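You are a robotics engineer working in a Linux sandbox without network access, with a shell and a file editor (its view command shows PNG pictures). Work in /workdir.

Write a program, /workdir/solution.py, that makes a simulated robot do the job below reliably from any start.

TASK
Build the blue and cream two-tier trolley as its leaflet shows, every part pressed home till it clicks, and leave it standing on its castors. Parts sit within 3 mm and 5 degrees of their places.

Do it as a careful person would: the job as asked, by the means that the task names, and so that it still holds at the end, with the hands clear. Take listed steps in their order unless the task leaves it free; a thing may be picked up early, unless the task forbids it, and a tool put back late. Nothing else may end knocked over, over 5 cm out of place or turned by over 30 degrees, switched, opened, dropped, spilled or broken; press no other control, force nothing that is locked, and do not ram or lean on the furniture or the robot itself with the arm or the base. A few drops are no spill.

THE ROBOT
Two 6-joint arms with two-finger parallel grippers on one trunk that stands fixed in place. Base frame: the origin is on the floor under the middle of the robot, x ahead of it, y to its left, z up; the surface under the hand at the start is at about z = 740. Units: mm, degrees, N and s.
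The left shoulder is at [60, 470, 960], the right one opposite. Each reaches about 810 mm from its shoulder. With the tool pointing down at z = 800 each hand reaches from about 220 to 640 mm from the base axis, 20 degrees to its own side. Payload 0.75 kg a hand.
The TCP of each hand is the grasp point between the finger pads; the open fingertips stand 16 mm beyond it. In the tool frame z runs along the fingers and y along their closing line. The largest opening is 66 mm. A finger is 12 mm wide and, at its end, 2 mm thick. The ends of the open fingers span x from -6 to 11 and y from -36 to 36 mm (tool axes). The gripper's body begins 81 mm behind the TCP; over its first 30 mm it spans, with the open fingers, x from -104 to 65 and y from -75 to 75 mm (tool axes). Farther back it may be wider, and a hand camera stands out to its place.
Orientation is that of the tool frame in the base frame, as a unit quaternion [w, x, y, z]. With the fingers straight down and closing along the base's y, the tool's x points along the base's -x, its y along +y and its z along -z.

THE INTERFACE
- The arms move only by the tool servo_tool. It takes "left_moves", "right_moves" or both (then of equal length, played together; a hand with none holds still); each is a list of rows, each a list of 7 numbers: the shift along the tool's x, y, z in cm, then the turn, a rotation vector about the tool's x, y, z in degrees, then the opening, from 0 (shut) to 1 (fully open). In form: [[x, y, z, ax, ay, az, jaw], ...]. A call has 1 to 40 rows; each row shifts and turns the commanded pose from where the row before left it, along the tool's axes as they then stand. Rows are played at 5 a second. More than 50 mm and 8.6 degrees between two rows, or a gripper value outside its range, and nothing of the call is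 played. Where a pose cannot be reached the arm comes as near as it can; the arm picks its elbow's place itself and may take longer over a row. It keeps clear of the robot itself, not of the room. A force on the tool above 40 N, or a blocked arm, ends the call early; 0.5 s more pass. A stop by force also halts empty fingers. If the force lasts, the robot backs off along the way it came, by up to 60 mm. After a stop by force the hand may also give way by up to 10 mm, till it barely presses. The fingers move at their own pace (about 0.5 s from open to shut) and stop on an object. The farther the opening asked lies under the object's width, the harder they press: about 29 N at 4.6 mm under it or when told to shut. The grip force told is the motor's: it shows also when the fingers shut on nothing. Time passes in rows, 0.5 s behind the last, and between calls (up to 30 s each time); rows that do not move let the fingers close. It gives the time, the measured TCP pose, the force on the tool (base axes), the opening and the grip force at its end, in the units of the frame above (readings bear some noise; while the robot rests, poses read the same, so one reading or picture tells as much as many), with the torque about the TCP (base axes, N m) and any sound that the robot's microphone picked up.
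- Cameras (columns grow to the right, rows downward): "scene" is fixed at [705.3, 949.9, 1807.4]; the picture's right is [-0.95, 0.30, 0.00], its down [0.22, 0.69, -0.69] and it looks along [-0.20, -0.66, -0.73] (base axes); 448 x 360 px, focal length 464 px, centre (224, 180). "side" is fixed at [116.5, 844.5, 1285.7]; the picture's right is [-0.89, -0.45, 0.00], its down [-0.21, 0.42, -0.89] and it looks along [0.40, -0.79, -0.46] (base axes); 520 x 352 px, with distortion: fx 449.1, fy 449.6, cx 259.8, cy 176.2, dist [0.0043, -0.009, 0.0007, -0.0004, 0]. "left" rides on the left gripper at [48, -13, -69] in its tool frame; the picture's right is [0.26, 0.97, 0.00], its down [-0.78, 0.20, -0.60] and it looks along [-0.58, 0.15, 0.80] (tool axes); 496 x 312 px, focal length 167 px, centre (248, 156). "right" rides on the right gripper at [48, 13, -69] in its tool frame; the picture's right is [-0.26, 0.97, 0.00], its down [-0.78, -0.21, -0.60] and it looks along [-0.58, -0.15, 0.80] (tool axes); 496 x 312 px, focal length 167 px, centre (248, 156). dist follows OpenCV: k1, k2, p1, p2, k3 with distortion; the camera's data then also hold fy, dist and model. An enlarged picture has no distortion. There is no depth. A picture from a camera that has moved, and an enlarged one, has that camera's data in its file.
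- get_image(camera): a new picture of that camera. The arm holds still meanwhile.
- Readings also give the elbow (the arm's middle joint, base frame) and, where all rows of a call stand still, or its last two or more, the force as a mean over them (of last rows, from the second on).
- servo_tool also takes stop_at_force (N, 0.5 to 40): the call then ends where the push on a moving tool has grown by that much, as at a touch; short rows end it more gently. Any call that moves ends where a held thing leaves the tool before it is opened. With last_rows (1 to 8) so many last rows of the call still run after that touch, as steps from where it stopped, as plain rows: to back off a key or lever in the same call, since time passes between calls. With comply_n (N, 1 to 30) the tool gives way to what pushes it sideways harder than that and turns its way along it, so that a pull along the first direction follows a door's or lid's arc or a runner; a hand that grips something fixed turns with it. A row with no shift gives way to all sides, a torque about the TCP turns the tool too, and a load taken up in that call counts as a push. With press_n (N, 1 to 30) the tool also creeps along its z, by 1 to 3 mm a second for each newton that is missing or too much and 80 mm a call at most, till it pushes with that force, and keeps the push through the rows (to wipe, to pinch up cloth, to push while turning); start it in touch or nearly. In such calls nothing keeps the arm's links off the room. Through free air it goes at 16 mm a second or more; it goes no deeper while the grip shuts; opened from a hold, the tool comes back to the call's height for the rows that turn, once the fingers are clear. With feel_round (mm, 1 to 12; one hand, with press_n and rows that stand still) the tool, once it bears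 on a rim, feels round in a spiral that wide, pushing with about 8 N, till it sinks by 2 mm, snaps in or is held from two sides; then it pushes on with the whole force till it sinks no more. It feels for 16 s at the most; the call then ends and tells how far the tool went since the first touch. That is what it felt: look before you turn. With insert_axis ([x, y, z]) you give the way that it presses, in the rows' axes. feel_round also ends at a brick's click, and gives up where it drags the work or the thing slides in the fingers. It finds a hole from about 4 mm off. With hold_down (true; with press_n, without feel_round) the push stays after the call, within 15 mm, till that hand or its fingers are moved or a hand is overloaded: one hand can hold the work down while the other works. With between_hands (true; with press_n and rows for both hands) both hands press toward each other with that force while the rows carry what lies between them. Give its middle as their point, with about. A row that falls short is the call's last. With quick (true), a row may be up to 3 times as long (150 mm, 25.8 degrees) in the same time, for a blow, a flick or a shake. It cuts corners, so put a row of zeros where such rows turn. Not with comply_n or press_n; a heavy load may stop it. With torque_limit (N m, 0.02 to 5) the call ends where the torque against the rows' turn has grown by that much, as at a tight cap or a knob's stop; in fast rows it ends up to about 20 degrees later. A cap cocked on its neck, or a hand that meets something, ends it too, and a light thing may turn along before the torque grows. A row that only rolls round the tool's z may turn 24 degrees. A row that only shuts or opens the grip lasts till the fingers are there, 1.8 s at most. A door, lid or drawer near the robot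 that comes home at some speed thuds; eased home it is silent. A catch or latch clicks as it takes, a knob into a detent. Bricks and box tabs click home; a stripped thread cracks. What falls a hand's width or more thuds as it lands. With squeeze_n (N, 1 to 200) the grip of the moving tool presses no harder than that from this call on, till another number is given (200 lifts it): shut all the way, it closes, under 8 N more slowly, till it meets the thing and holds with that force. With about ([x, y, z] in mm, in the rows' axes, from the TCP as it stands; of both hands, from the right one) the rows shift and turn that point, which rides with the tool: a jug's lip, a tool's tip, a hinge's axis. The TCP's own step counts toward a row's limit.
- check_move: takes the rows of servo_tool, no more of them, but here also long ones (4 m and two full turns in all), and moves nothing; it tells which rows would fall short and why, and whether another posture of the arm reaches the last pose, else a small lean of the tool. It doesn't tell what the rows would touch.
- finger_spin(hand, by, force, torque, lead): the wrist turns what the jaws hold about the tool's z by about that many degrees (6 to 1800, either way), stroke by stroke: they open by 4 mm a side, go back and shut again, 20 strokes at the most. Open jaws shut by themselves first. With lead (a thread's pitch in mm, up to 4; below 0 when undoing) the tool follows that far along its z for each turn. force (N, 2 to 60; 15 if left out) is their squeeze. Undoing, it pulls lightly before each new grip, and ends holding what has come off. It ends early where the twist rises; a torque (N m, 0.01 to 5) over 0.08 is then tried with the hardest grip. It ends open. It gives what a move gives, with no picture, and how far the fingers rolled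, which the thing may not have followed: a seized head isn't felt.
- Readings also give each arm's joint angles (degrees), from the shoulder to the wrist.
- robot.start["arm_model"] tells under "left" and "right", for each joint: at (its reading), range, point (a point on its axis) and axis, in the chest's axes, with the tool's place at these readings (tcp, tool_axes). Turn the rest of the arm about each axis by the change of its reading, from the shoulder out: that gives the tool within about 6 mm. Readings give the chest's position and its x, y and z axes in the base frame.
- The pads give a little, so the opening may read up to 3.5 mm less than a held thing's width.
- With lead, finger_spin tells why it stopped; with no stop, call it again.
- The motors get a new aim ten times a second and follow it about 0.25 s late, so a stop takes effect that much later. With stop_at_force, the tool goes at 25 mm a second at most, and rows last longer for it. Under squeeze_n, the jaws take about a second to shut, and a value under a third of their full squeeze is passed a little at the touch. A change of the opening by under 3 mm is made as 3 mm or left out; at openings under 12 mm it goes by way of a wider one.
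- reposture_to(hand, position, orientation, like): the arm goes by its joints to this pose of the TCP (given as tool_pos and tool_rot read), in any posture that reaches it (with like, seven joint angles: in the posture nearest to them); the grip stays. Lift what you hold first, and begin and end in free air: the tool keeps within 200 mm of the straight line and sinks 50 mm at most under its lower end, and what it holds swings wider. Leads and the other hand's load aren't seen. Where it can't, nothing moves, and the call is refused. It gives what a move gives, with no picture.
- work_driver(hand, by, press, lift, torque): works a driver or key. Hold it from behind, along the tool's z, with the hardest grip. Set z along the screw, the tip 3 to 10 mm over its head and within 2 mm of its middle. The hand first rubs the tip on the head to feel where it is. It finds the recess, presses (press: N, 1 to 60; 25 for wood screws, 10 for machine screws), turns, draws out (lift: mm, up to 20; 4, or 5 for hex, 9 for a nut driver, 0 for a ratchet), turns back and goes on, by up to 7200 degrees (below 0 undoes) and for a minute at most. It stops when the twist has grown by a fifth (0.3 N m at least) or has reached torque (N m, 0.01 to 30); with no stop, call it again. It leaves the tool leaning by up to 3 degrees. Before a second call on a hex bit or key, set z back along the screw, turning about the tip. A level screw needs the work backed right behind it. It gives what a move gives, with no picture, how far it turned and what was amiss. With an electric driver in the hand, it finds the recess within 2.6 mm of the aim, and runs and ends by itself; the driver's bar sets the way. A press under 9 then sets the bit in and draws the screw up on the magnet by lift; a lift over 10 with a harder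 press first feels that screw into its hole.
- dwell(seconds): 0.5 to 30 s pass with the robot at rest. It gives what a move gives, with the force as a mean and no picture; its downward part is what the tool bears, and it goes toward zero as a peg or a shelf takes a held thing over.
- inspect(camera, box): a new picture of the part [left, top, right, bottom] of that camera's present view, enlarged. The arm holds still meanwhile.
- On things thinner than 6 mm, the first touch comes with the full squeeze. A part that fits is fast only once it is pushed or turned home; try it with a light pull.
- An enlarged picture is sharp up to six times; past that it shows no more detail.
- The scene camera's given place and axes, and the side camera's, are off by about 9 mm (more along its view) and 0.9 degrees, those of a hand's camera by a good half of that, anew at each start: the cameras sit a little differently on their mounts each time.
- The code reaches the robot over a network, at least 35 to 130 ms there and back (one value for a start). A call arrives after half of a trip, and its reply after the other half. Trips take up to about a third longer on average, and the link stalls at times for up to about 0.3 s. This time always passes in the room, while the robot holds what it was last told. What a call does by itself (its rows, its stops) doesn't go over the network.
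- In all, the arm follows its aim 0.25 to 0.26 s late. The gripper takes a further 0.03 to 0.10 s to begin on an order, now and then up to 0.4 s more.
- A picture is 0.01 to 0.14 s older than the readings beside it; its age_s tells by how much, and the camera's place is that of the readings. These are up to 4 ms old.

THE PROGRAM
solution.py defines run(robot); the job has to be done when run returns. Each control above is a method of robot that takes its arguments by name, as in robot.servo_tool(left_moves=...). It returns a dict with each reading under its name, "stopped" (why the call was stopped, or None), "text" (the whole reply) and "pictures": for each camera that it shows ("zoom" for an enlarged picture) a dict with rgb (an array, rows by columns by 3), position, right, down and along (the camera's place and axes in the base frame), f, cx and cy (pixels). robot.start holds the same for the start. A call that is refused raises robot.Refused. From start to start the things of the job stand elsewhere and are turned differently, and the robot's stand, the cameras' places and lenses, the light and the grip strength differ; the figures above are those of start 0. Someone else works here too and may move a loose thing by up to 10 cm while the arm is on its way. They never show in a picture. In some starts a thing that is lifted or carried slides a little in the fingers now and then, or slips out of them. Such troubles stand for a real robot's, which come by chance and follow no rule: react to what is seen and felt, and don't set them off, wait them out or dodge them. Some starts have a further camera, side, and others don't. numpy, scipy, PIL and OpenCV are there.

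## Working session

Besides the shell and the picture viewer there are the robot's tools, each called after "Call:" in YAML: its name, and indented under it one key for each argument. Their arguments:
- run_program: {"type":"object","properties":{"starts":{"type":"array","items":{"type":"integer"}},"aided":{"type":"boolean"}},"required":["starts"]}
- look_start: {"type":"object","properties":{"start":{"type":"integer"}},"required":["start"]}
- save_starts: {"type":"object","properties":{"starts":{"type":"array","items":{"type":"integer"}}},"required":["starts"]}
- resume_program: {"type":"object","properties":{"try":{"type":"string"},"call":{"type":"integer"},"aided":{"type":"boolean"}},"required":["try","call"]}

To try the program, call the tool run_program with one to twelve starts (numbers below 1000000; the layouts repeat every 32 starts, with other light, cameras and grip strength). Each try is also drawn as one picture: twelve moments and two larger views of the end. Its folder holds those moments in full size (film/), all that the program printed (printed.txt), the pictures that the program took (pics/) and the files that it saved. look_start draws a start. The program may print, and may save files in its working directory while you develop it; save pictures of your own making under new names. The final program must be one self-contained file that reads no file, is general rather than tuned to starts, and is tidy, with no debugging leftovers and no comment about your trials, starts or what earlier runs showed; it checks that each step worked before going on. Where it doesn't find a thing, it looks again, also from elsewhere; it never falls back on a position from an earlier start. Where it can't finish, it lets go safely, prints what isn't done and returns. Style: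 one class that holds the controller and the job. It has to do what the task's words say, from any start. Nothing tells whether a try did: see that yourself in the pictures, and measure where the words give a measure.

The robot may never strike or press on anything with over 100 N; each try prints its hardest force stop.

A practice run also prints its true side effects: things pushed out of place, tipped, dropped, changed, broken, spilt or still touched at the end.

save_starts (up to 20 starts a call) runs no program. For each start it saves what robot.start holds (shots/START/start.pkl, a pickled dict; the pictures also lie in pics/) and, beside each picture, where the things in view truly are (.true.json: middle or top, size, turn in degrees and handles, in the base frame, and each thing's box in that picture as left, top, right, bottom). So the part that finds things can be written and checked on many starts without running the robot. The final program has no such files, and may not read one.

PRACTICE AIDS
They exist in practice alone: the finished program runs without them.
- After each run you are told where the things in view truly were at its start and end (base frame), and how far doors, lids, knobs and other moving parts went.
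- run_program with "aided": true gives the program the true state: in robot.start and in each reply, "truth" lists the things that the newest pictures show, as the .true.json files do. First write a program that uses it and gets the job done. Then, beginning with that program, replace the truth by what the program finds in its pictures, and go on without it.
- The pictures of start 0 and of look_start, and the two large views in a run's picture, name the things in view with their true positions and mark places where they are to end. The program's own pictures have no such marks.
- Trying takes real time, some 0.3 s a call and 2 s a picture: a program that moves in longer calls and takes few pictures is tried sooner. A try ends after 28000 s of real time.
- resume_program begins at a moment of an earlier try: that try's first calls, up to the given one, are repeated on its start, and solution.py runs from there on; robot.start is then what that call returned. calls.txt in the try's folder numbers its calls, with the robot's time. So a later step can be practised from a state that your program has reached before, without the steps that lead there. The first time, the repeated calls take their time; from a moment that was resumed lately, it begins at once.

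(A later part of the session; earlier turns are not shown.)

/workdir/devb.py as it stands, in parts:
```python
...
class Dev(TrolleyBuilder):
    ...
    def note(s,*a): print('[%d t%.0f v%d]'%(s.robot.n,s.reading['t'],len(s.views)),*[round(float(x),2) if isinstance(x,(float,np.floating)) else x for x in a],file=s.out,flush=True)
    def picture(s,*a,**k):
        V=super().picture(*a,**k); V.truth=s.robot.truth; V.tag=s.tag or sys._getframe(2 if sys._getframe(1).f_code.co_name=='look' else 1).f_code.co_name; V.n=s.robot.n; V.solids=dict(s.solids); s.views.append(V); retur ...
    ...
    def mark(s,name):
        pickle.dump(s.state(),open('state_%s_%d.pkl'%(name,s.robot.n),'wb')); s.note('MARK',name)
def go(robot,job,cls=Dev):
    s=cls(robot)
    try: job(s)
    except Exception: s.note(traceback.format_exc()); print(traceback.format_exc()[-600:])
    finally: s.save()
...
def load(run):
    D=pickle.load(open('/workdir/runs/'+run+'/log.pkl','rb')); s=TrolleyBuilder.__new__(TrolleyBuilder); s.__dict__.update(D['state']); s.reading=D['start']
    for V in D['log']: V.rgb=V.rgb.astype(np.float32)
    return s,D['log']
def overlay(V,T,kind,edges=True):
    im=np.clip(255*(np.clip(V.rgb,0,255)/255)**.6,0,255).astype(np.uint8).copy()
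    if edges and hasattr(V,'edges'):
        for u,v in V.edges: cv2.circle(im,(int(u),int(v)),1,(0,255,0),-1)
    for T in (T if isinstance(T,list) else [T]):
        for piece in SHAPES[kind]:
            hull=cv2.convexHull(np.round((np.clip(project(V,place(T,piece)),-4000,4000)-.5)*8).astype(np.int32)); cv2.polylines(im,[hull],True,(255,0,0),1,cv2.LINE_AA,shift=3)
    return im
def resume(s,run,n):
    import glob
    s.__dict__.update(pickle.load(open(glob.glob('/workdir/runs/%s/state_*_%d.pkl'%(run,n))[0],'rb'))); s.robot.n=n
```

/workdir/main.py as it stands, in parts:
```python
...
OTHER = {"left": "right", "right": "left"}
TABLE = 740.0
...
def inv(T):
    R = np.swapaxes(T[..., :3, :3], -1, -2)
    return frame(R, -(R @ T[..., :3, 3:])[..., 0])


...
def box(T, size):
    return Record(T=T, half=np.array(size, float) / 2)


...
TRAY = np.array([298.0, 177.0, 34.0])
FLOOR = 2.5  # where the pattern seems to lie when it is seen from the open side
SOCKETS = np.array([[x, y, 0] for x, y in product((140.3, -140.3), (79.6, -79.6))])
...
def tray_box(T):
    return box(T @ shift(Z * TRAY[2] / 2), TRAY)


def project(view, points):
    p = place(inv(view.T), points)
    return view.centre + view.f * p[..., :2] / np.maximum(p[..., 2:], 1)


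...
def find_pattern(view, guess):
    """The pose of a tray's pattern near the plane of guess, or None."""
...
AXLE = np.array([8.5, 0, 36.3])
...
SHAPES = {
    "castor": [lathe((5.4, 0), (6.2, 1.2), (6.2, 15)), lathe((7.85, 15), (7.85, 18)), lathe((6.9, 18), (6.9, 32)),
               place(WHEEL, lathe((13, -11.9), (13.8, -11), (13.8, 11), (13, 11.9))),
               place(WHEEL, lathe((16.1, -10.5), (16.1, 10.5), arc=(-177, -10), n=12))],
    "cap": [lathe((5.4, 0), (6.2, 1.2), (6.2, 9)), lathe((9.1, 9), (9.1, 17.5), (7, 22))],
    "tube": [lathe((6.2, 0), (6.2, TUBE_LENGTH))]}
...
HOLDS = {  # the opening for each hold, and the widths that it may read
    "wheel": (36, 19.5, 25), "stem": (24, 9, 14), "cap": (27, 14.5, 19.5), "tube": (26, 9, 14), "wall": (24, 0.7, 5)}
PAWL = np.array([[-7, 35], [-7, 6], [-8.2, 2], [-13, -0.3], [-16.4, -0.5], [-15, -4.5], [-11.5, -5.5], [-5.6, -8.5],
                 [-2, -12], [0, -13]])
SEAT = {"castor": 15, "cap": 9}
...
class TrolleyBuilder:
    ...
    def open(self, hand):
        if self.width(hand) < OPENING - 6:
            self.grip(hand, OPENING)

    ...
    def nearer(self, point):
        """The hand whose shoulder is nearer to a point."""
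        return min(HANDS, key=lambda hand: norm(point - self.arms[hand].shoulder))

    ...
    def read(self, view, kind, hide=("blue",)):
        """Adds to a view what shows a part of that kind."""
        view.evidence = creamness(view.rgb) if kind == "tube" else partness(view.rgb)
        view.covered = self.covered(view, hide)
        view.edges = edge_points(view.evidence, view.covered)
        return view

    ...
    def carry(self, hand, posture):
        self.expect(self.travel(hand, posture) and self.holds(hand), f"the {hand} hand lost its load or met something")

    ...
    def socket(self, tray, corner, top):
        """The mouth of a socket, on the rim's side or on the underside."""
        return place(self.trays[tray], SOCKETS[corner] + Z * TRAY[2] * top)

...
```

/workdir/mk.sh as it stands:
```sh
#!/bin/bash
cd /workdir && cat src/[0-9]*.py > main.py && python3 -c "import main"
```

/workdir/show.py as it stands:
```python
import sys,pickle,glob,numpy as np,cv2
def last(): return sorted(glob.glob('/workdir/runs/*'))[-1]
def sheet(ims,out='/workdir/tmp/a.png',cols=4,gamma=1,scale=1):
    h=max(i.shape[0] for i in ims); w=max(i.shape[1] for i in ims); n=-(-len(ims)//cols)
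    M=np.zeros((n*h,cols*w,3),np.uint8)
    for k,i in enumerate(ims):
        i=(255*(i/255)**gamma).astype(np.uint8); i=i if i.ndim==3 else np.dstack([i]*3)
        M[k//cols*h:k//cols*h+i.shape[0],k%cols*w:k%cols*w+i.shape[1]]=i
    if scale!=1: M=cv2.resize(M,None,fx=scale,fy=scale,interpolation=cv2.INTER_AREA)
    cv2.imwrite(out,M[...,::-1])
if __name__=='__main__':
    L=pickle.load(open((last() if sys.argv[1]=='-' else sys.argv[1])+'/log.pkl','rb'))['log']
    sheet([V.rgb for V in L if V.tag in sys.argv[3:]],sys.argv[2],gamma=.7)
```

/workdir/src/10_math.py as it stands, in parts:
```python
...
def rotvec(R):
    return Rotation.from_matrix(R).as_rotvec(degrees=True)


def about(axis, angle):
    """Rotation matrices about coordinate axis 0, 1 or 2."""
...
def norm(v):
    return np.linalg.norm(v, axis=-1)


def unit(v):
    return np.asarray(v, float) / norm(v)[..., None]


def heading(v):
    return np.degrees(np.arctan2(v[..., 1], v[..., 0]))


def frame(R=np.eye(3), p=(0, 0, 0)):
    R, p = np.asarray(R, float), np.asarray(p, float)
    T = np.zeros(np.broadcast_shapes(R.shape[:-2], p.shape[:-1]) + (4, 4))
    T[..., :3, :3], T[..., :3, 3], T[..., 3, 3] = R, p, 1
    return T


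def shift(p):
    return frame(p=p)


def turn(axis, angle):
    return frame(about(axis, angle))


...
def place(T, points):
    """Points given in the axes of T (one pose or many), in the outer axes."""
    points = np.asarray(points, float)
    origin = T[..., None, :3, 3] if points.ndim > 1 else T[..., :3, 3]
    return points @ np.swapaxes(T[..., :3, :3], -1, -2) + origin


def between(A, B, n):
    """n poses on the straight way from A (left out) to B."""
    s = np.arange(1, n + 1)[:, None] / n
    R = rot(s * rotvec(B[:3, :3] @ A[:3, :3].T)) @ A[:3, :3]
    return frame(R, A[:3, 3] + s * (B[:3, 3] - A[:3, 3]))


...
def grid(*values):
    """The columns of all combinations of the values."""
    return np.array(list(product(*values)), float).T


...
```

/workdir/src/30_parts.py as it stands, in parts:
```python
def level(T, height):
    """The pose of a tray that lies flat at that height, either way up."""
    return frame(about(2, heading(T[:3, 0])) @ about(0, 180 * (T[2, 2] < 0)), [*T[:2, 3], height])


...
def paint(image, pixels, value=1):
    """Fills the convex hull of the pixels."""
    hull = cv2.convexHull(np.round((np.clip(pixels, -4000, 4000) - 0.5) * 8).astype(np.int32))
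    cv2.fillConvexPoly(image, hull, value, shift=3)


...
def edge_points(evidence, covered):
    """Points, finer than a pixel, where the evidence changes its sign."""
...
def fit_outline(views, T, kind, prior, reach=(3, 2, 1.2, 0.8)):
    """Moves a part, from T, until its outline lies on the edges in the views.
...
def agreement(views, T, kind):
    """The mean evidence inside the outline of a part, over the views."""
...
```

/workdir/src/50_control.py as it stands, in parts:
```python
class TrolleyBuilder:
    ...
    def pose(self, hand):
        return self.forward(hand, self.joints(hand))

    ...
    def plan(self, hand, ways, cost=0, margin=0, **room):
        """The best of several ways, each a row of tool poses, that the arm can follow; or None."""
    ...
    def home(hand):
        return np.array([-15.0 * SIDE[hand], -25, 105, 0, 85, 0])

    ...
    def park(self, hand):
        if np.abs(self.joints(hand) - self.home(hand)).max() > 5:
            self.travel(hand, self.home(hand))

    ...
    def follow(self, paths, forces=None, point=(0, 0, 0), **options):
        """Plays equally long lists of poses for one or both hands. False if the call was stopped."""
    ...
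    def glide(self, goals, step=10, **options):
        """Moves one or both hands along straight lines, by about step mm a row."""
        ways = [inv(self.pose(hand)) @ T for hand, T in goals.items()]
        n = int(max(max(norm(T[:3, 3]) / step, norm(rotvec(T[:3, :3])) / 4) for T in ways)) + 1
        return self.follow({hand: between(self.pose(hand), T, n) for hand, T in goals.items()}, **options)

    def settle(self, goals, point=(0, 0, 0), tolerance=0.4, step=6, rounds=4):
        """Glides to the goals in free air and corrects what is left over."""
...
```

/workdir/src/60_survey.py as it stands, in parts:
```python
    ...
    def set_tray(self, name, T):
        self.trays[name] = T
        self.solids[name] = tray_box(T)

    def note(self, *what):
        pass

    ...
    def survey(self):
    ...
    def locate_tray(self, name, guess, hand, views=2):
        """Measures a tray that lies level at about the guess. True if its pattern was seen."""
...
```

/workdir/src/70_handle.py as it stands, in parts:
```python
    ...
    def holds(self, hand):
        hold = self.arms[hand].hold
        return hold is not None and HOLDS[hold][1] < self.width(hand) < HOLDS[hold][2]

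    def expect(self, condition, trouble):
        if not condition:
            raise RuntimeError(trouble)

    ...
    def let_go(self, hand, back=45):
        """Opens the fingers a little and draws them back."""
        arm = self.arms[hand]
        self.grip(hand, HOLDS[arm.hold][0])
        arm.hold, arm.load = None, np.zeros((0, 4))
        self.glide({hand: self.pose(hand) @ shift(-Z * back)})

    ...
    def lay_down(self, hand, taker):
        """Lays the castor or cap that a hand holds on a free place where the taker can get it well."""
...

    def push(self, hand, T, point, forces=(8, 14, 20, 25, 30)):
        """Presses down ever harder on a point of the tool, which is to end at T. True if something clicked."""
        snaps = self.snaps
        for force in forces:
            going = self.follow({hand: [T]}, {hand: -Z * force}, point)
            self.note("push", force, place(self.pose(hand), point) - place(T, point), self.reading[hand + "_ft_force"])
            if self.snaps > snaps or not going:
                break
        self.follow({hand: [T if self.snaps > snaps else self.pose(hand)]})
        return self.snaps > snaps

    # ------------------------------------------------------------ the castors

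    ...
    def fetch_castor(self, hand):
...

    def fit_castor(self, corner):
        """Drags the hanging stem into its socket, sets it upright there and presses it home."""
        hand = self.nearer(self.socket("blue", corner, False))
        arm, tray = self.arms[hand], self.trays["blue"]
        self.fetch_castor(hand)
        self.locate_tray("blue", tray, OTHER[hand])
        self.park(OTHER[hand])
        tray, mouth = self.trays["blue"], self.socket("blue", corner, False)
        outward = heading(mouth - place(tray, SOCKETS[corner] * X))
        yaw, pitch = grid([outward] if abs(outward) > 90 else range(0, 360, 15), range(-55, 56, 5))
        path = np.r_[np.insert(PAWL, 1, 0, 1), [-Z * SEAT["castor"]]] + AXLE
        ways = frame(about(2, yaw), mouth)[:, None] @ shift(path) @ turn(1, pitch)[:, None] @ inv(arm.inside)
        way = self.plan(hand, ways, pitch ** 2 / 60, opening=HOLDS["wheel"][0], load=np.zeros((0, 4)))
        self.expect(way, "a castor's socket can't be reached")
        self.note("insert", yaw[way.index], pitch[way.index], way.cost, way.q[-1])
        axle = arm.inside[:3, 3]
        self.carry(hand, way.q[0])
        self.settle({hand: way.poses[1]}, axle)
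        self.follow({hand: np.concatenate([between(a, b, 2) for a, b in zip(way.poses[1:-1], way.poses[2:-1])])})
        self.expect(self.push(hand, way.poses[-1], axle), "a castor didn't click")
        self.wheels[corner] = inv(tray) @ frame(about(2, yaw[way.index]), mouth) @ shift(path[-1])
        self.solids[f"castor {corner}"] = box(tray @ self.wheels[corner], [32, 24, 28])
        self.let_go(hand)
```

```bash
cd /workdir && cat > solution.py <<'EOF'
import sys; sys.path.insert(0,'/workdir')
from devb import *
def job(s):
    resume(s,'016_start0',166)
    for a in s.arms.values(): a.sense=np.sign(a.trail); a.bias=np.zeros((2,6))
    hand='right'; arm=s.arms[hand]; s.tag='h'
    s.picture(hand,place(s.pose(hand),arm.inside[:3,3]),70)
    s.picture(hand)
    tray=s.trays['blue']
    for corner in range(4):
        mouth=s.socket('blue',corner,False)
        if s.nearer(mouth)!=hand: continue
        outward = heading(mouth - place(tray, SOCKETS[corner] * X))
        yaw, pitch = grid([outward] if abs(outward) > 90 else range(0, 360, 15), range(-55, 56, 5))
        path = np.r_[np.insert(PAWL, 1, 0, 1), [-Z * SEAT["castor"]]] + AXLE
        ways = frame(about(2, yaw), mouth)[:, None] @ shift(path) @ turn(1, pitch)[:, None] @ inv(arm.inside)
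        way = s.plan(hand, ways, pitch ** 2 / 60, opening=HOLDS["wheel"][0], load=np.zeros((0, 4)))
        s.note(corner,mouth,yaw[way.index],pitch[way.index],way.cost,way.q[-1])
        s.carry(hand,way.q[0])
        s.picture(hand,place(s.pose(hand),arm.inside[:3,3]),70)
        V=s.picture(hand)
        f=find_pattern(V,tray)
        s.note(f and (len(f.points),f.lead,place(f.T,SOCKETS[corner])-mouth,rotvec(f.T[:3,:3]@tray[:3,:3].T)))
def run(robot): go(robot,job)
EOF
```

```text
(no output)
```

Call:
resume_program:
  try: "016_start0"
  call: 166
  aided: true

```text
start 0: the program ran to its end; ended at 215 s after 15 calls; force stops 0; side effects: trolley castor3 wheel is still touched; picture: runs/023_start0/film.png
truly, at the start (base frame, mm): blue trolley tray middle [500.0, 10.0, 757.0], turned -90.0 degrees; blue castor middle [653.0, 357.0, 749.0], turned -80.0 degrees; blue castor middle [557.0, 454.0, 749.0], turned -161.0 degrees; blue castor middle [470.0, 187.0, 749.0], turned -168.0 degrees; blue castor middle [366.0, 138.0, 749.0], turned -135.0 degrees; cream tube middle [520.0, 388.0, 762.0], turned -90.0 degrees; cream tube middle [520.0, 343.0, 762.0], turned -90.0 degrees; cream tube middle [520.0, 298.0, 762.0], turned -90.0 degrees; cream tube middle [520.0, 253.0, 762.0], turned -90.0 degrees; cream trolley tray middle [480.0, -361.0, 757.0], turned -6.0 degrees; blue end cap middle [575.0, 190.0, 749.0], turned 80.0 degrees; blue end cap middle [374.0, 17.0, 749.0], turned -43.0 degrees; blue end cap middle [395.0, -175.0, 749.0], turned 48.0 degrees; blue end cap middle [269.0, -2.0, 749.0], turned 119.0 degrees; fourth blue castor swivel middle [382.0, 154.0, 755.0], turned to 0.3 degrees (shut 0.0, open 360.0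); fourth blue castor wheel middle [386.0, 158.0, 756.0], turned to -2.8 degrees (shut 0.0, open 360.0)
truly, at the end (base frame, mm): blue trolley tray middle [500.0, 10.0, 757.0], turned -90.0 degrees; blue castor middle [653.0, 357.0, 749.0], turned -80.0 degrees; blue castor middle [557.0, 454.0, 749.0], turned -161.0 degrees; blue castor middle [470.0, 187.0, 749.0], turned -168.0 degrees; blue castor middle [417.0, -129.0, 816.0], turned 1.0 degrees; cream tube middle [520.0, 388.0, 762.0], turned -90.0 degrees; cream tube middle [520.0, 343.0, 762.0], turned -90.0 degrees; cream tube middle [520.0, 298.0, 762.0], turned -90.0 degrees; cream tube middle [520.0, 253.0, 762.0], turned -90.0 degrees; cream trolley tray middle [480.0, -361.0, 757.0], turned -6.0 degrees; blue end cap middle [575.0, 190.0, 749.0], turned 80.0 degrees; blue end cap middle [374.0, 17.0, 749.0], turned -43.0 degrees; blue end cap middle [395.0, -175.0, 749.0], turned 48.0 degrees; blue end cap middle [269.0, -2.0, 749.0], turned 119.0 degrees; fourth blue castor wheel middle [420.0, -129.0, 845.0], turned to -79.8 degrees (shut 0.0, open 360.0); fourth blue castor swivel middle [419.0, -129.0, 838.0], turned to 0.3 degrees (shut 0.0, open 360.0)
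truly, parts that move: fourth blue castor swivel turns from 0 (shut) to 360 (open) degrees: 0.3 at the start, 0.3 to 0.3 on the way, 0.3 at the end; fourth blue castor wheel turns from 0 (shut) to 360 (open) degrees: -2.8 at the start, -108.7 to -2.8 on the way, -79.8 at the end
```

```bash
cd /workdir && cat $(ls -d runs/* | tail -1)/notes.txt; python3 - <<'EOF'
from show import *
L=pickle.load(open(last()+'/log.pkl','rb'))['log']
print([V.rgb.shape for V in L])
sheet([cv2.resize(V.rgb,(496,312),interpolation=cv2.INTER_AREA) for V in L],cols=2,gamma=.7)
EOF
```

```text
[170 t206 v2] 2 [ 590.13 -130.09  774.  ] 210.0 25.0 14.96 [34.47 49.42 65.77 -5.43 42.25  7.82]
[176 t211 v4] (48, np.float64(3.6450510254223474), array([-0.76,  0.32, -0.65]), array([ 0.02,  0.08, -0.07]))
[176 t211 v4] 3 [ 430.93 -130.02  774.  ] 179.98 0.0 2.73 [44.24 40.45 79.51 -3.31 62.43 46.28]
[181 t214 v6] (52, np.float64(2.3212138419263297), array([-0.7 ,  0.4 , -0.55]), array([ 0.04,  0.12, -0.09]))
[181 t214 v6] real 7 s cpu 1 s
[(312, 496, 3), (312, 496, 3), (312, 496, 3), (312, 496, 3), (312, 496, 3), (312, 496, 3)]
```

View /workdir/tmp/a.png

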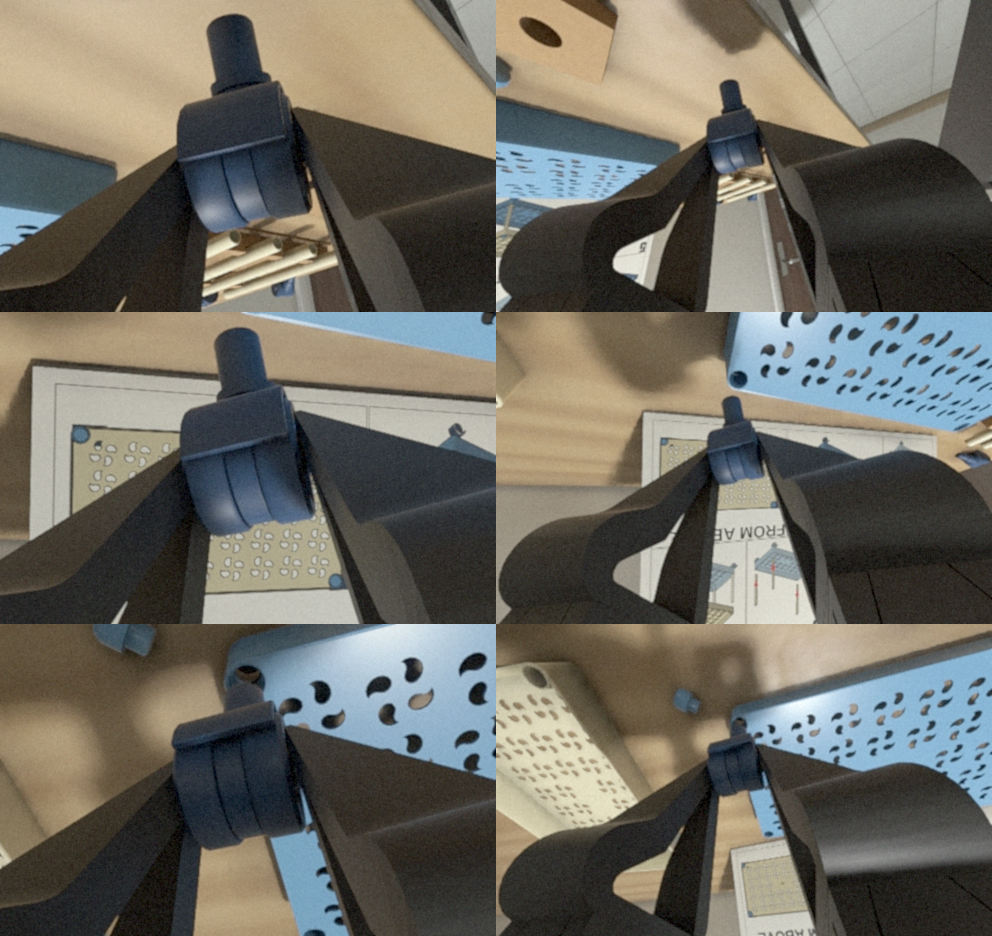

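```bash
cd /workdir && ls -d runs/* | tail -2
```

```text
runs/022_start0
runs/023_start0
```

```bash
cd /workdir && cat > tmp/t1.py <<'EOF'
import sys; sys.path.insert(0,'/workdir')
from devb import *
from show import sheet
s,L=load('023_start0'); arm=s.arms['right']; ims=[]
print(arm.inside)
for V in L[::2]:
    tool=V.T@inv(arm.eye); A=tool@arm.inside
    y=A[:3,1]; x=unit(np.cross(y,Z))
    T=frame(np.c_[x,y,np.cross(x,y)],A[:3,3])@turn(1,-21)@shift(-AXLE)
    s.read(V,'castor',hide=())
    g=cv2.GaussianBlur(V.rgb[...,1].astype(np.float32),(0,0),.9)
    m=np.zeros(g.shape,np.uint8)
    for p in SHAPES['castor'][:2]: paint(m,project(V,place(T,p)))
    print('g in stem',np.percentile(g[m>0],[10,50,90]),'img',np.percentile(g,[50,90]))
    V.evidence=np.minimum(V.evidence,np.clip((70-g)/15,-1,1)); V.edges=edge_points(V.evidence,V.covered)
    for d in ([0,0,0],[3,0,0],[0,0,4],[-4,0,-3]):
        T0=shift(tool[:3,:3]@d)@T
        F=fit_outline([V],T0,'castor',[1,.1,1,.1,2,.1],(6,4,2,1.2,.8))
        print(d,place(inv(tool),place(F,AXLE))-arm.inside[:3,3],rotvec((inv(T)@F)[:3,:3]),agreement([V],F,'castor'))
    ims.append(overlay(V,F,'castor'))
    tr=[t for t in V.truth if 'fourth blue castor wheel'==t['name']]; print(tr and tr[0]['pivot'],place(F,AXLE))
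sheet(ims,cols=2)
EOF
python3 tmp/t1.py
```

```text
[[ 1.   -0.    0.    3.72]
 [-0.   -1.    0.    0.  ]
 [ 0.    0.   -1.    5.57]
 [ 0.    0.    0.    1.  ]]
g in stem [17.92 26.44 80.61] img [ 54.47 159.16]
[0, 0, 0] [-5.04 -0.56  9.03] [ 0.45 -6.36 -0.02] 0.7853362365754374
[3, 0, 0] [-5.11 -0.56  9.23] [ 0.48 -6.51 -0.04] 0.7864913510511486
[0, 0, 4] [-5.2  -0.57  9.46] [ 0.49 -6.68 -0.04] 0.7877465695264346
[-4, 0, -3] [-4.51 -0.45  7.4 ] [ 0.32 -5.53 -0.02] 0.7772515787369031
[280.0, 128.0, 810.0] [294.85 134.99 805.65]
g in stem [27.07 30.89 78.15] img [ 55.96 161.04]
[0, 0, 0] [-3.47 -0.31  6.06] [ 0.19 -2.41  0.29] 0.8321982585794007
[3, 0, 0] [-3.59 -0.32  6.39] [ 0.22 -2.55  0.25] 0.8338904185022027
[0, 0, 4] [-3.68 -0.33  6.59] [ 0.23 -2.68  0.25] 0.8348780786955371
[-4, 0, -3] [-3.21 -0.26  5.28] [ 0.15 -2.13  0.33] 0.8300413799986874
[582.0, -136.0, 840.0] [ 594.72 -133.88  835.63]
g in stem [ 7.08 25.12 38.73] img [ 39.91 151.62]
[0, 0, 0] [-3.47  0.64  3.56] [ -1.2  -16.21   0.09] 0.8534755343375565
[3, 0, 0] [-3.42  0.63  3.47] [ -1.18 -16.93   0.09] 0.8467967379653089
[0, 0, 4] [-3.46  0.64  3.54] [ -1.18 -16.95   0.09] 0.8486425342816709
[-4, 0, -3] [-3.47  0.59  3.58] [ -1.23 -14.1    0.14] 0.8654162156497147
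[420.0, -129.0, 844.0] [ 431.91 -127.85  841.16]
```

View /workdir/tmp/a.png

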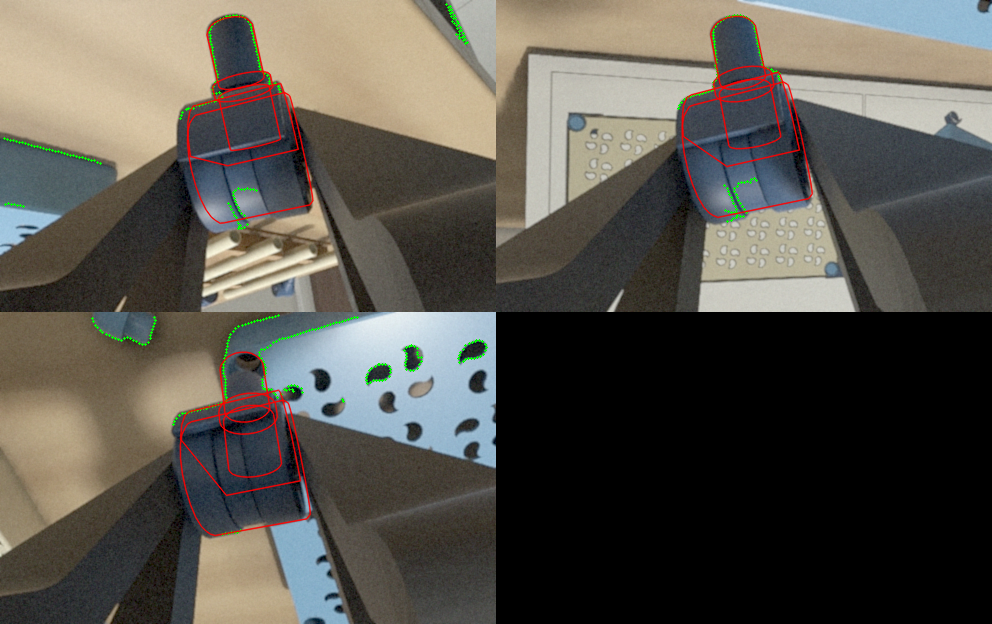

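```bash
cd /workdir && python3 - <<'EOF'
import re
p='src/70_handle.py'; t=open(p).read()
a=t.index('    def push(self'); b=t.index('    # ------------------------------------------------------------ the castors')
t=t[:a]+'''    def push(self, hand, T, point, forces=(6, 14, 20, 25, 30)):
        """Presses down ever harder on a point of the tool, which is to end at T. True if something clicked."""
        snaps = self.snaps
        for force in forces:
            going = self.follow({hand: [T]}, {hand: -Z * force}, point)
            miss = place(self.pose(hand), point) - place(T, point)
            self.note("push", force, miss, self.reading[hand + "_ft_force"])
            if self.snaps > snaps or not going or miss[2] < -3:
                break
        self.follow({hand: [T if self.snaps > snaps else self.pose(hand)]})
        return self.snaps > snaps

    def recheck(self, name, hand):
        """Measures a tray again from where the hand is; with the other hand, if that shows too little."""
        tray = self.trays[name]
        floor = shift(Z * FLOOR * (tray[2, 2] > 0))
        found = find_pattern(self.picture(hand), tray @ floor)
        moved = found and norm(place(found.T @ inv(floor), SOCKETS) - place(tray, SOCKETS)).max()
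        self.note("recheck", name, found and (len(found.points), found.lead), moved)
        if found and len(found.points) > 25 and moved < 8:
            self.set_tray(name, found.T @ inv(floor))
        else:
            self.expect(self.locate_tray(name, tray, OTHER[hand]), f"the {name} tray is not to be seen")
            self.park(OTHER[hand])
        return self.trays[name] @ inv(tray)

'''+t[b:]
a=t.index('    def fit_castor')
t=t[:a]+'''    def fit_castor(self, corner):
        """Drags the hanging stem into its socket, sets it upright there and presses it home."""
        hand = self.nearer(self.socket("blue", corner, False))
        self.fetch_castor(hand)
        arm, tray, mouth = self.arms[hand], self.trays["blue"], self.socket("blue", corner, False)
        outward = heading(mouth - place(tray, SOCKETS[corner] * X))
        yaw, pitch = grid([outward] if abs(outward) > 90 else range(0, 360, 15), range(-55, 56, 5))
        path = np.r_[np.insert(PAWL, 1, 0, 1), [-Z * SEAT["castor"]]] + AXLE
        ways = frame(about(2, yaw), mouth)[:, None] @ shift(path) @ turn(1, pitch)[:, None] @ inv(arm.inside)
        way = self.plan(hand, ways, pitch ** 2 / 60, opening=HOLDS["wheel"][0], load=np.zeros((0, 4)))
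        self.expect(way, "a castor's socket can't be reached")
        self.note("insert", corner, yaw[way.index], pitch[way.index], way.cost, way.q[-1])
        axle = arm.inside[:3, 3]
        self.carry(hand, way.q[0])
        self.recheck("blue", hand)
        poses = shift(self.socket("blue", corner, False) - mouth) @ way.poses
        self.settle({hand: poses[1]}, axle)
        self.follow({hand: np.concatenate([between(a, b, 2) for a, b in zip(poses[1:-1], poses[2:-1])])})
        self.expect(self.push(hand, poses[-1], axle), "a castor didn't click")
        self.wheels[corner] = inv(tray) @ frame(about(2, yaw[way.index]), mouth) @ shift(path[-1])
        self.let_go(hand)
        self.set_tray("blue", level(self.trays["blue"], TABLE + TRAY[2]))

    # ------------------------------------------------------------ the job

    def recover(self):
        """Lays down what the hands hold, draws them clear and measures the trays again."""
        for hand, arm in self.arms.items():
            if self.holds(hand):
                self.glide({hand: shift(Z * 50) @ self.pose(hand)})
            if self.holds(hand):
                self.lay_down(hand, hand)
            arm.hold, arm.load = None, np.zeros((0, 4))
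            self.park(hand)
        self.locate_tray("blue", self.trays["blue"], self.nearer(self.trays["blue"][:3, 3]))

    def persist(self, step, *arguments):
        """Does a step of the job; after trouble it puts things in order and tries again."""
        for _ in range(5):
            try:
                return step(*arguments)
            except RuntimeError as trouble:
                print(f"Trouble: {trouble}.")
                self.note("TROUBLE", trouble)
                self.recover()
        raise RuntimeError("it went wrong too often")

    def corners_from_right(self):
        return sorted(range(4), key=lambda corner: self.socket("blue", corner, False) @ [-0.3, 1, 0])
'''
open(p,'w').write(t)
p='src/60_survey.py'; t=open(p).read()
t=t.replace('''        self.solids[name] = tray_box(T)
''','''        self.solids[name] = tray_box(T)
        for corner, wheel in self.wheels.items() if name == "blue" else ():
            self.solids[f"castor {corner}"] = box(T @ wheel, [32, 24, 28])
''')
open(p,'w').write(t)
EOF
./mk.sh && cat > solution.py <<'EOF'
import sys; sys.path.insert(0,'/workdir')
from devb import *
def job(s):
    s.survey(); s.mark('survey')
    for c in s.corners_from_right():
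        s.persist(s.fit_castor,c)
    s.mark('castors')
def run(robot): go(robot,job)
EOF
```

```text
(no output)
```

Call:
run_program:
  starts: [0,1,2]

```text
start 0: the program ran to its end; ended at 533 s after 390 calls; force stops 0; side effects: none; picture: runs/024_start0/film.png
truly, at the start (base frame, mm): blue trolley tray middle [500.0, 10.0, 757.0], turned -90.0 degrees; blue castor middle [653.0, 357.0, 749.0], turned -80.0 degrees; blue castor middle [557.0, 454.0, 749.0], turned -161.0 degrees; blue castor middle [470.0, 187.0, 749.0], turned -168.0 degrees; blue castor middle [366.0, 138.0, 749.0], turned -135.0 degrees; cream tube middle [520.0, 388.0, 762.0], turned -90.0 degrees; cream tube middle [520.0, 343.0, 762.0], turned -90.0 degrees; cream tube middle [520.0, 298.0, 762.0], turned -90.0 degrees; cream tube middle [520.0, 253.0, 762.0], turned -90.0 degrees; cream trolley tray middle [480.0, -361.0, 757.0], turned -6.0 degrees; blue end cap middle [575.0, 190.0, 749.0], turned 80.0 degrees; blue end cap middle [374.0, 17.0, 749.0], turned -43.0 degrees; blue end cap middle [395.0, -175.0, 749.0], turned 48.0 degrees; blue end cap middle [269.0, -2.0, 749.0], turned 119.0 degrees; fourth blue castor swivel middle [382.0, 154.0, 755.0], turned to 0.3 degrees (shut 0.0, open 360.0); fourth blue castor wheel middle [386.0, 158.0, 756.0], turned to -2.8 degrees (shut 0.0, open 360.0)
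truly, at the end (base frame, mm): 
truly, parts that move: fourth blue castor swivel turns from 0 (shut) to 360 (open) degrees: 0.3 at the start, -6 to 10.8 on the way, 8.8 at the end; fourth blue castor wheel turns from 0 (shut) to 360 (open) degrees: -2.8 at the start, -258.3 to -2.8 on the way, -241.1 at the end; third blue castor swivel turns from 0 (shut) to 360 (open) degrees: 0.3 at the start, 0.3 to 0.3 on the way, 0.3 at the end; third blue castor wheel turns from 0 (shut) to 360 (open) degrees: -1.9 at the start, -1.9 to -1.9 on the way, -1.9 at the end; second blue castor swivel turns from 0 (shut) to 360 (open) degrees: 0.3 at the start, 0.3 to 0.3 on the way, 0.3 at the end; second blue castor wheel turns from 0 (shut) to 360 (open) degrees: -1.9 at the start, -1.9 to -1.9 on the way, -1.9 at the end
Trouble: a castor didn't click.
Trouble: a castor didn't click.
Trouble: a castor didn't click.
Trouble: a castor didn't click.
Trouble: a castor didn't click.
Traceback (most recent call last):
  File "/workdir/devb.py", line 33, in go
    try: job(s)
         ~~~^^^
  File "solution.py", line 6, in job
    s.persist(s.fit_castor,c)
    ~~~~~~~~~^^^^^^^^^^^^^^^^
  File "/workdir/main.py", line 1395, in persist
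    raise RuntimeError("it went wrong too often")
RuntimeError: it went wrong too often

start 1: the program ran to its end; ended at 574 s after 414 calls; force stops 0; side effects: none; picture: runs/024_start1/film.png
truly, at the start (base frame, mm): blue trolley tray middle [500.0, 60.0, 757.0], turned -90.0 degrees; blue castor middle [392.0, 41.0, 748.0], turned 101.0 degrees; blue castor middle [374.0, 124.0, 749.0], turned 84.0 degrees; blue castor middle [413.0, 280.0, 749.0], turned -38.0 degrees; blue castor middle [421.0, 445.0, 749.0], turned 81.0 degrees; cream tube middle [612.0, 452.0, 762.0], turned -92.0 degrees; cream tube middle [610.0, 407.0, 762.0], turned -92.0 degrees; cream tube middle [608.0, 362.0, 762.0], turned -92.0 degrees; cream tube middle [607.0, 317.0, 762.0], turned -92.0 degrees; cream trolley tray middle [454.0, -360.0, 757.0], turned -89.0 degrees; blue end cap middle [286.0, 284.0, 749.0], turned -118.0 degrees; blue end cap middle [383.0, 221.0, 749.0], turned 78.0 degrees; blue end cap middle [374.0, -39.0, 749.0], turned -48.0 degrees; blue end cap middle [592.0, 247.0, 749.0], turned 62.0 degrees; first blue castor wheel middle [377.0, 17.0, 756.0], turned to 2.9 degrees (shut 0.0, open 360.0); first blue castor swivel middle [380.0, 22.0, 754.0], turned to 1.4 degrees (shut 0.0, open 360.0)
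truly, at the end (base frame, mm): blue trolley tray middle [514.0, 53.0, 757.0], turned -98.0 degrees; blue castor middle [575.0, -96.0, 768.0], turned -159.0 degrees; blue castor middle [417.0, -75.0, 768.0], turned -12.0 degrees; blue castor middle [463.0, 283.0, 749.0], turned -30.0 degrees; blue castor middle [478.0, 376.0, 749.0], turned -22.0 degrees; cream tube middle [612.0, 452.0, 762.0], turned -92.0 degrees; cream tube middle [610.0, 407.0, 762.0], turned -92.0 degrees; cream tube middle [608.0, 362.0, 762.0], turned -92.0 degrees; cream tube middle [607.0, 317.0, 762.0], turned -92.0 degrees; cream trolley tray middle [454.0, -360.0, 757.0], turned -89.0 degrees; blue end cap middle [286.0, 284.0, 749.0], turned -118.0 degrees; blue end cap middle [383.0, 221.0, 749.0], turned 78.0 degrees; blue end cap middle [374.0, -39.0, 749.0], turned -48.0 degrees; blue end cap middle [592.0, 247.0, 749.0], turned 62.0 degrees; first blue castor wheel middle [582.0, -92.0, 796.0], turned to 105.5 degrees (shut 0.0, open 360.0); trolley leaflet middle [733.0, 4.0, 873.0], turned -90.0 degrees
truly, parts that move: first blue castor wheel turns from 0 (shut) to 360 (open) degrees: 2.9 at the start, 2.9 to 108.3 on the way, 105.5 at the end; first blue castor swivel turns from 0 (shut) to 360 (open) degrees: 1.4 at the start, -1.8 to 3.7 on the way, 3.7 at the end; second blue castor wheel turns from 0 (shut) to 360 (open) degrees: 1.1 at the start, -74.6 to 2.6 on the way, -26.4 at the end; second blue castor swivel turns from 0 (shut) to 360 (open) degrees: 1.4 at the start, 1.4 to 3.2 on the way, 3.1 at the end; third blue castor wheel turns from 0 (shut) to 360 (open) degrees: -1.4 at the start, -104.7 to -1.4 on the way, -28.4 at the end; third blue castor swivel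 turns from 0 (shut) to 360 (open) degrees: 0 at the start, -0.6 to 4.3 on the way, 3.4 at the end; fourth blue castor wheel turns from 0 (shut) to 360 (open) degrees: -2.8 at the start, -148.5 to -2.7 on the way, -94.7 at the end; fourth blue castor swivel turns from 0 (shut) to 360 (open) degrees: 0.3 at the start, 0.3 to 6.9 on the way, 1.5 at the end
Trouble: a castor didn't click.
Trouble: a castor didn't click.
Trouble: a castor didn't click.
Trouble: a castor didn't click.
Trouble: a castor didn't click.
Traceback (most recent call last):
  File "/workdir/devb.py", line 33, in go
    try: job(s)
         ~~~^^^
  File "solution.py", line 6, in job
    s.persist(s.fit_castor,c)
    ~~~~~~~~~^^^^^^^^^^^^^^^^
  File "/workdir/main.py", line 1395, in persist
    raise RuntimeError("it went wrong too often")
RuntimeError: it went wrong too often

start 2: the program ran to its end; ended at 302 s after 240 calls; force stops 0; side effects: none; picture: runs/024_start2/film.png
truly, at the start (base frame, mm): blue trolley tray middle [500.0, 10.0, 757.0], turned -90.0 degrees; blue castor middle [659.0, 472.0, 749.0], turned 128.0 degrees; blue castor middle [419.0, 214.0, 749.0], turned 41.0 degrees; blue castor middle [318.0, 160.0, 749.0], turned 44.0 degrees; blue castor middle [392.0, 473.0, 749.0], turned 176.0 degrees; cream tube middle [564.0, 411.0, 762.0], turned -95.0 degrees; cream tube middle [561.0, 366.0, 762.0], turned -95.0 degrees; cream tube middle [557.0, 321.0, 762.0], turned -95.0 degrees; cream tube middle [554.0, 276.0, 762.0], turned -95.0 degrees; cream trolley tray middle [564.0, -389.0, 757.0], turned 14.0 degrees; blue end cap middle [375.0, 56.0, 749.0], turned -160.0 degrees; blue end cap middle [378.0, 169.0, 749.0], turned 113.0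 degrees; blue end cap middle [364.0, 107.0, 749.0], turned -67.0 degrees; blue end cap middle [333.0, -199.0, 749.0], turned 106.0 degrees; cap strip middle [320.0, -30.0, 747.0], turned -90.0 degrees; second blue castor wheel middle [398.0, 195.0, 756.0], turned to -1.9 degrees (shut 0.0, open 360.0)
truly, at the end (base frame, mm): blue trolley tray middle [500.0, 10.0, 757.0], turned -90.0 degrees; blue castor middle [659.0, 472.0, 749.0], turned 128.0 degrees; blue castor middle [419.0, 214.0, 749.0], turned 41.0 degrees; blue castor middle [318.0, 160.0, 749.0], turned 44.0 degrees; blue castor middle [392.0, 473.0, 749.0], turned 176.0 degrees; cream tube middle [564.0, 411.0, 762.0], turned -95.0 degrees; cream tube middle [561.0, 366.0, 762.0], turned -95.0 degrees; cream tube middle [557.0, 321.0, 762.0], turned -95.0 degrees; cream tube middle [554.0, 276.0, 762.0], turned -95.0 degrees; cream trolley tray middle [564.0, -389.0, 757.0], turned 14.0 degrees; blue end cap middle [375.0, 56.0, 749.0], turned -160.0 degrees; blue end cap middle [378.0, 169.0, 749.0], turned 113.0 degrees; blue end cap middle [364.0, 107.0, 749.0], turned -67.0 degrees; blue end cap middle [333.0, -199.0, 749.0], turned 106.0 degrees; cap strip middle [320.0, -30.0, 747.0], turned -90.0 degrees; third blue castor wheel middle [297.0, 140.0, 756.0], turned to -1.9 degrees (shut 0.0, open 360.0)
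truly, parts that move: second blue castor wheel turns from 0 (shut) to 360 (open) degrees: -1.9 at the start, -1.9 to -1.9 on the way, -1.9 at the end; third blue castor wheel turns from 0 (shut) to 360 (open) degrees: -1.9 at the start, -1.9 to -1.9 on the way, -1.9 at the end; second blue castor swivel turns from 0 (shut) to 360 (open) degrees: 0.3 at the start, 0.3 to 0.3 on the way, 0.3 at the end; third blue castor swivel turns from 0 (shut) to 360 (open) degrees: 0.3 at the start, 0.3 to 0.3 on the way, 0.3 at the end; fourth blue castor wheel turns from 0 (shut) to 360 (open) degrees: -2.8 at the start, -2.8 to -2.8 on the way, -2.8 at the end; fourth blue castor swivel turns from 0 (shut) to 360 (open) degrees: 0.3 at the start, 0.3 to 0.3 on the way, 0.3 at the end
Trouble: the fingers missed the wheel.
Trouble: the fingers missed the wheel.
Trouble: the fingers missed the wheel.
Trouble: the fingers missed the wheel.
Trouble: the fingers missed the wheel.
Traceback (most recent call last):
  File "/workdir/devb.py", line 33, in go
    try: job(s)
         ~~~^^^
  File "solution.py", line 6, in job
    s.persist(s.fit_castor,c)
    ~~~~~~~~~^^^^^^^^^^^^^^^^
  File "/workdir/main.py", line 1395, in persist
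    raise RuntimeError("it went wrong too often")
RuntimeError: it went wrong too often
```

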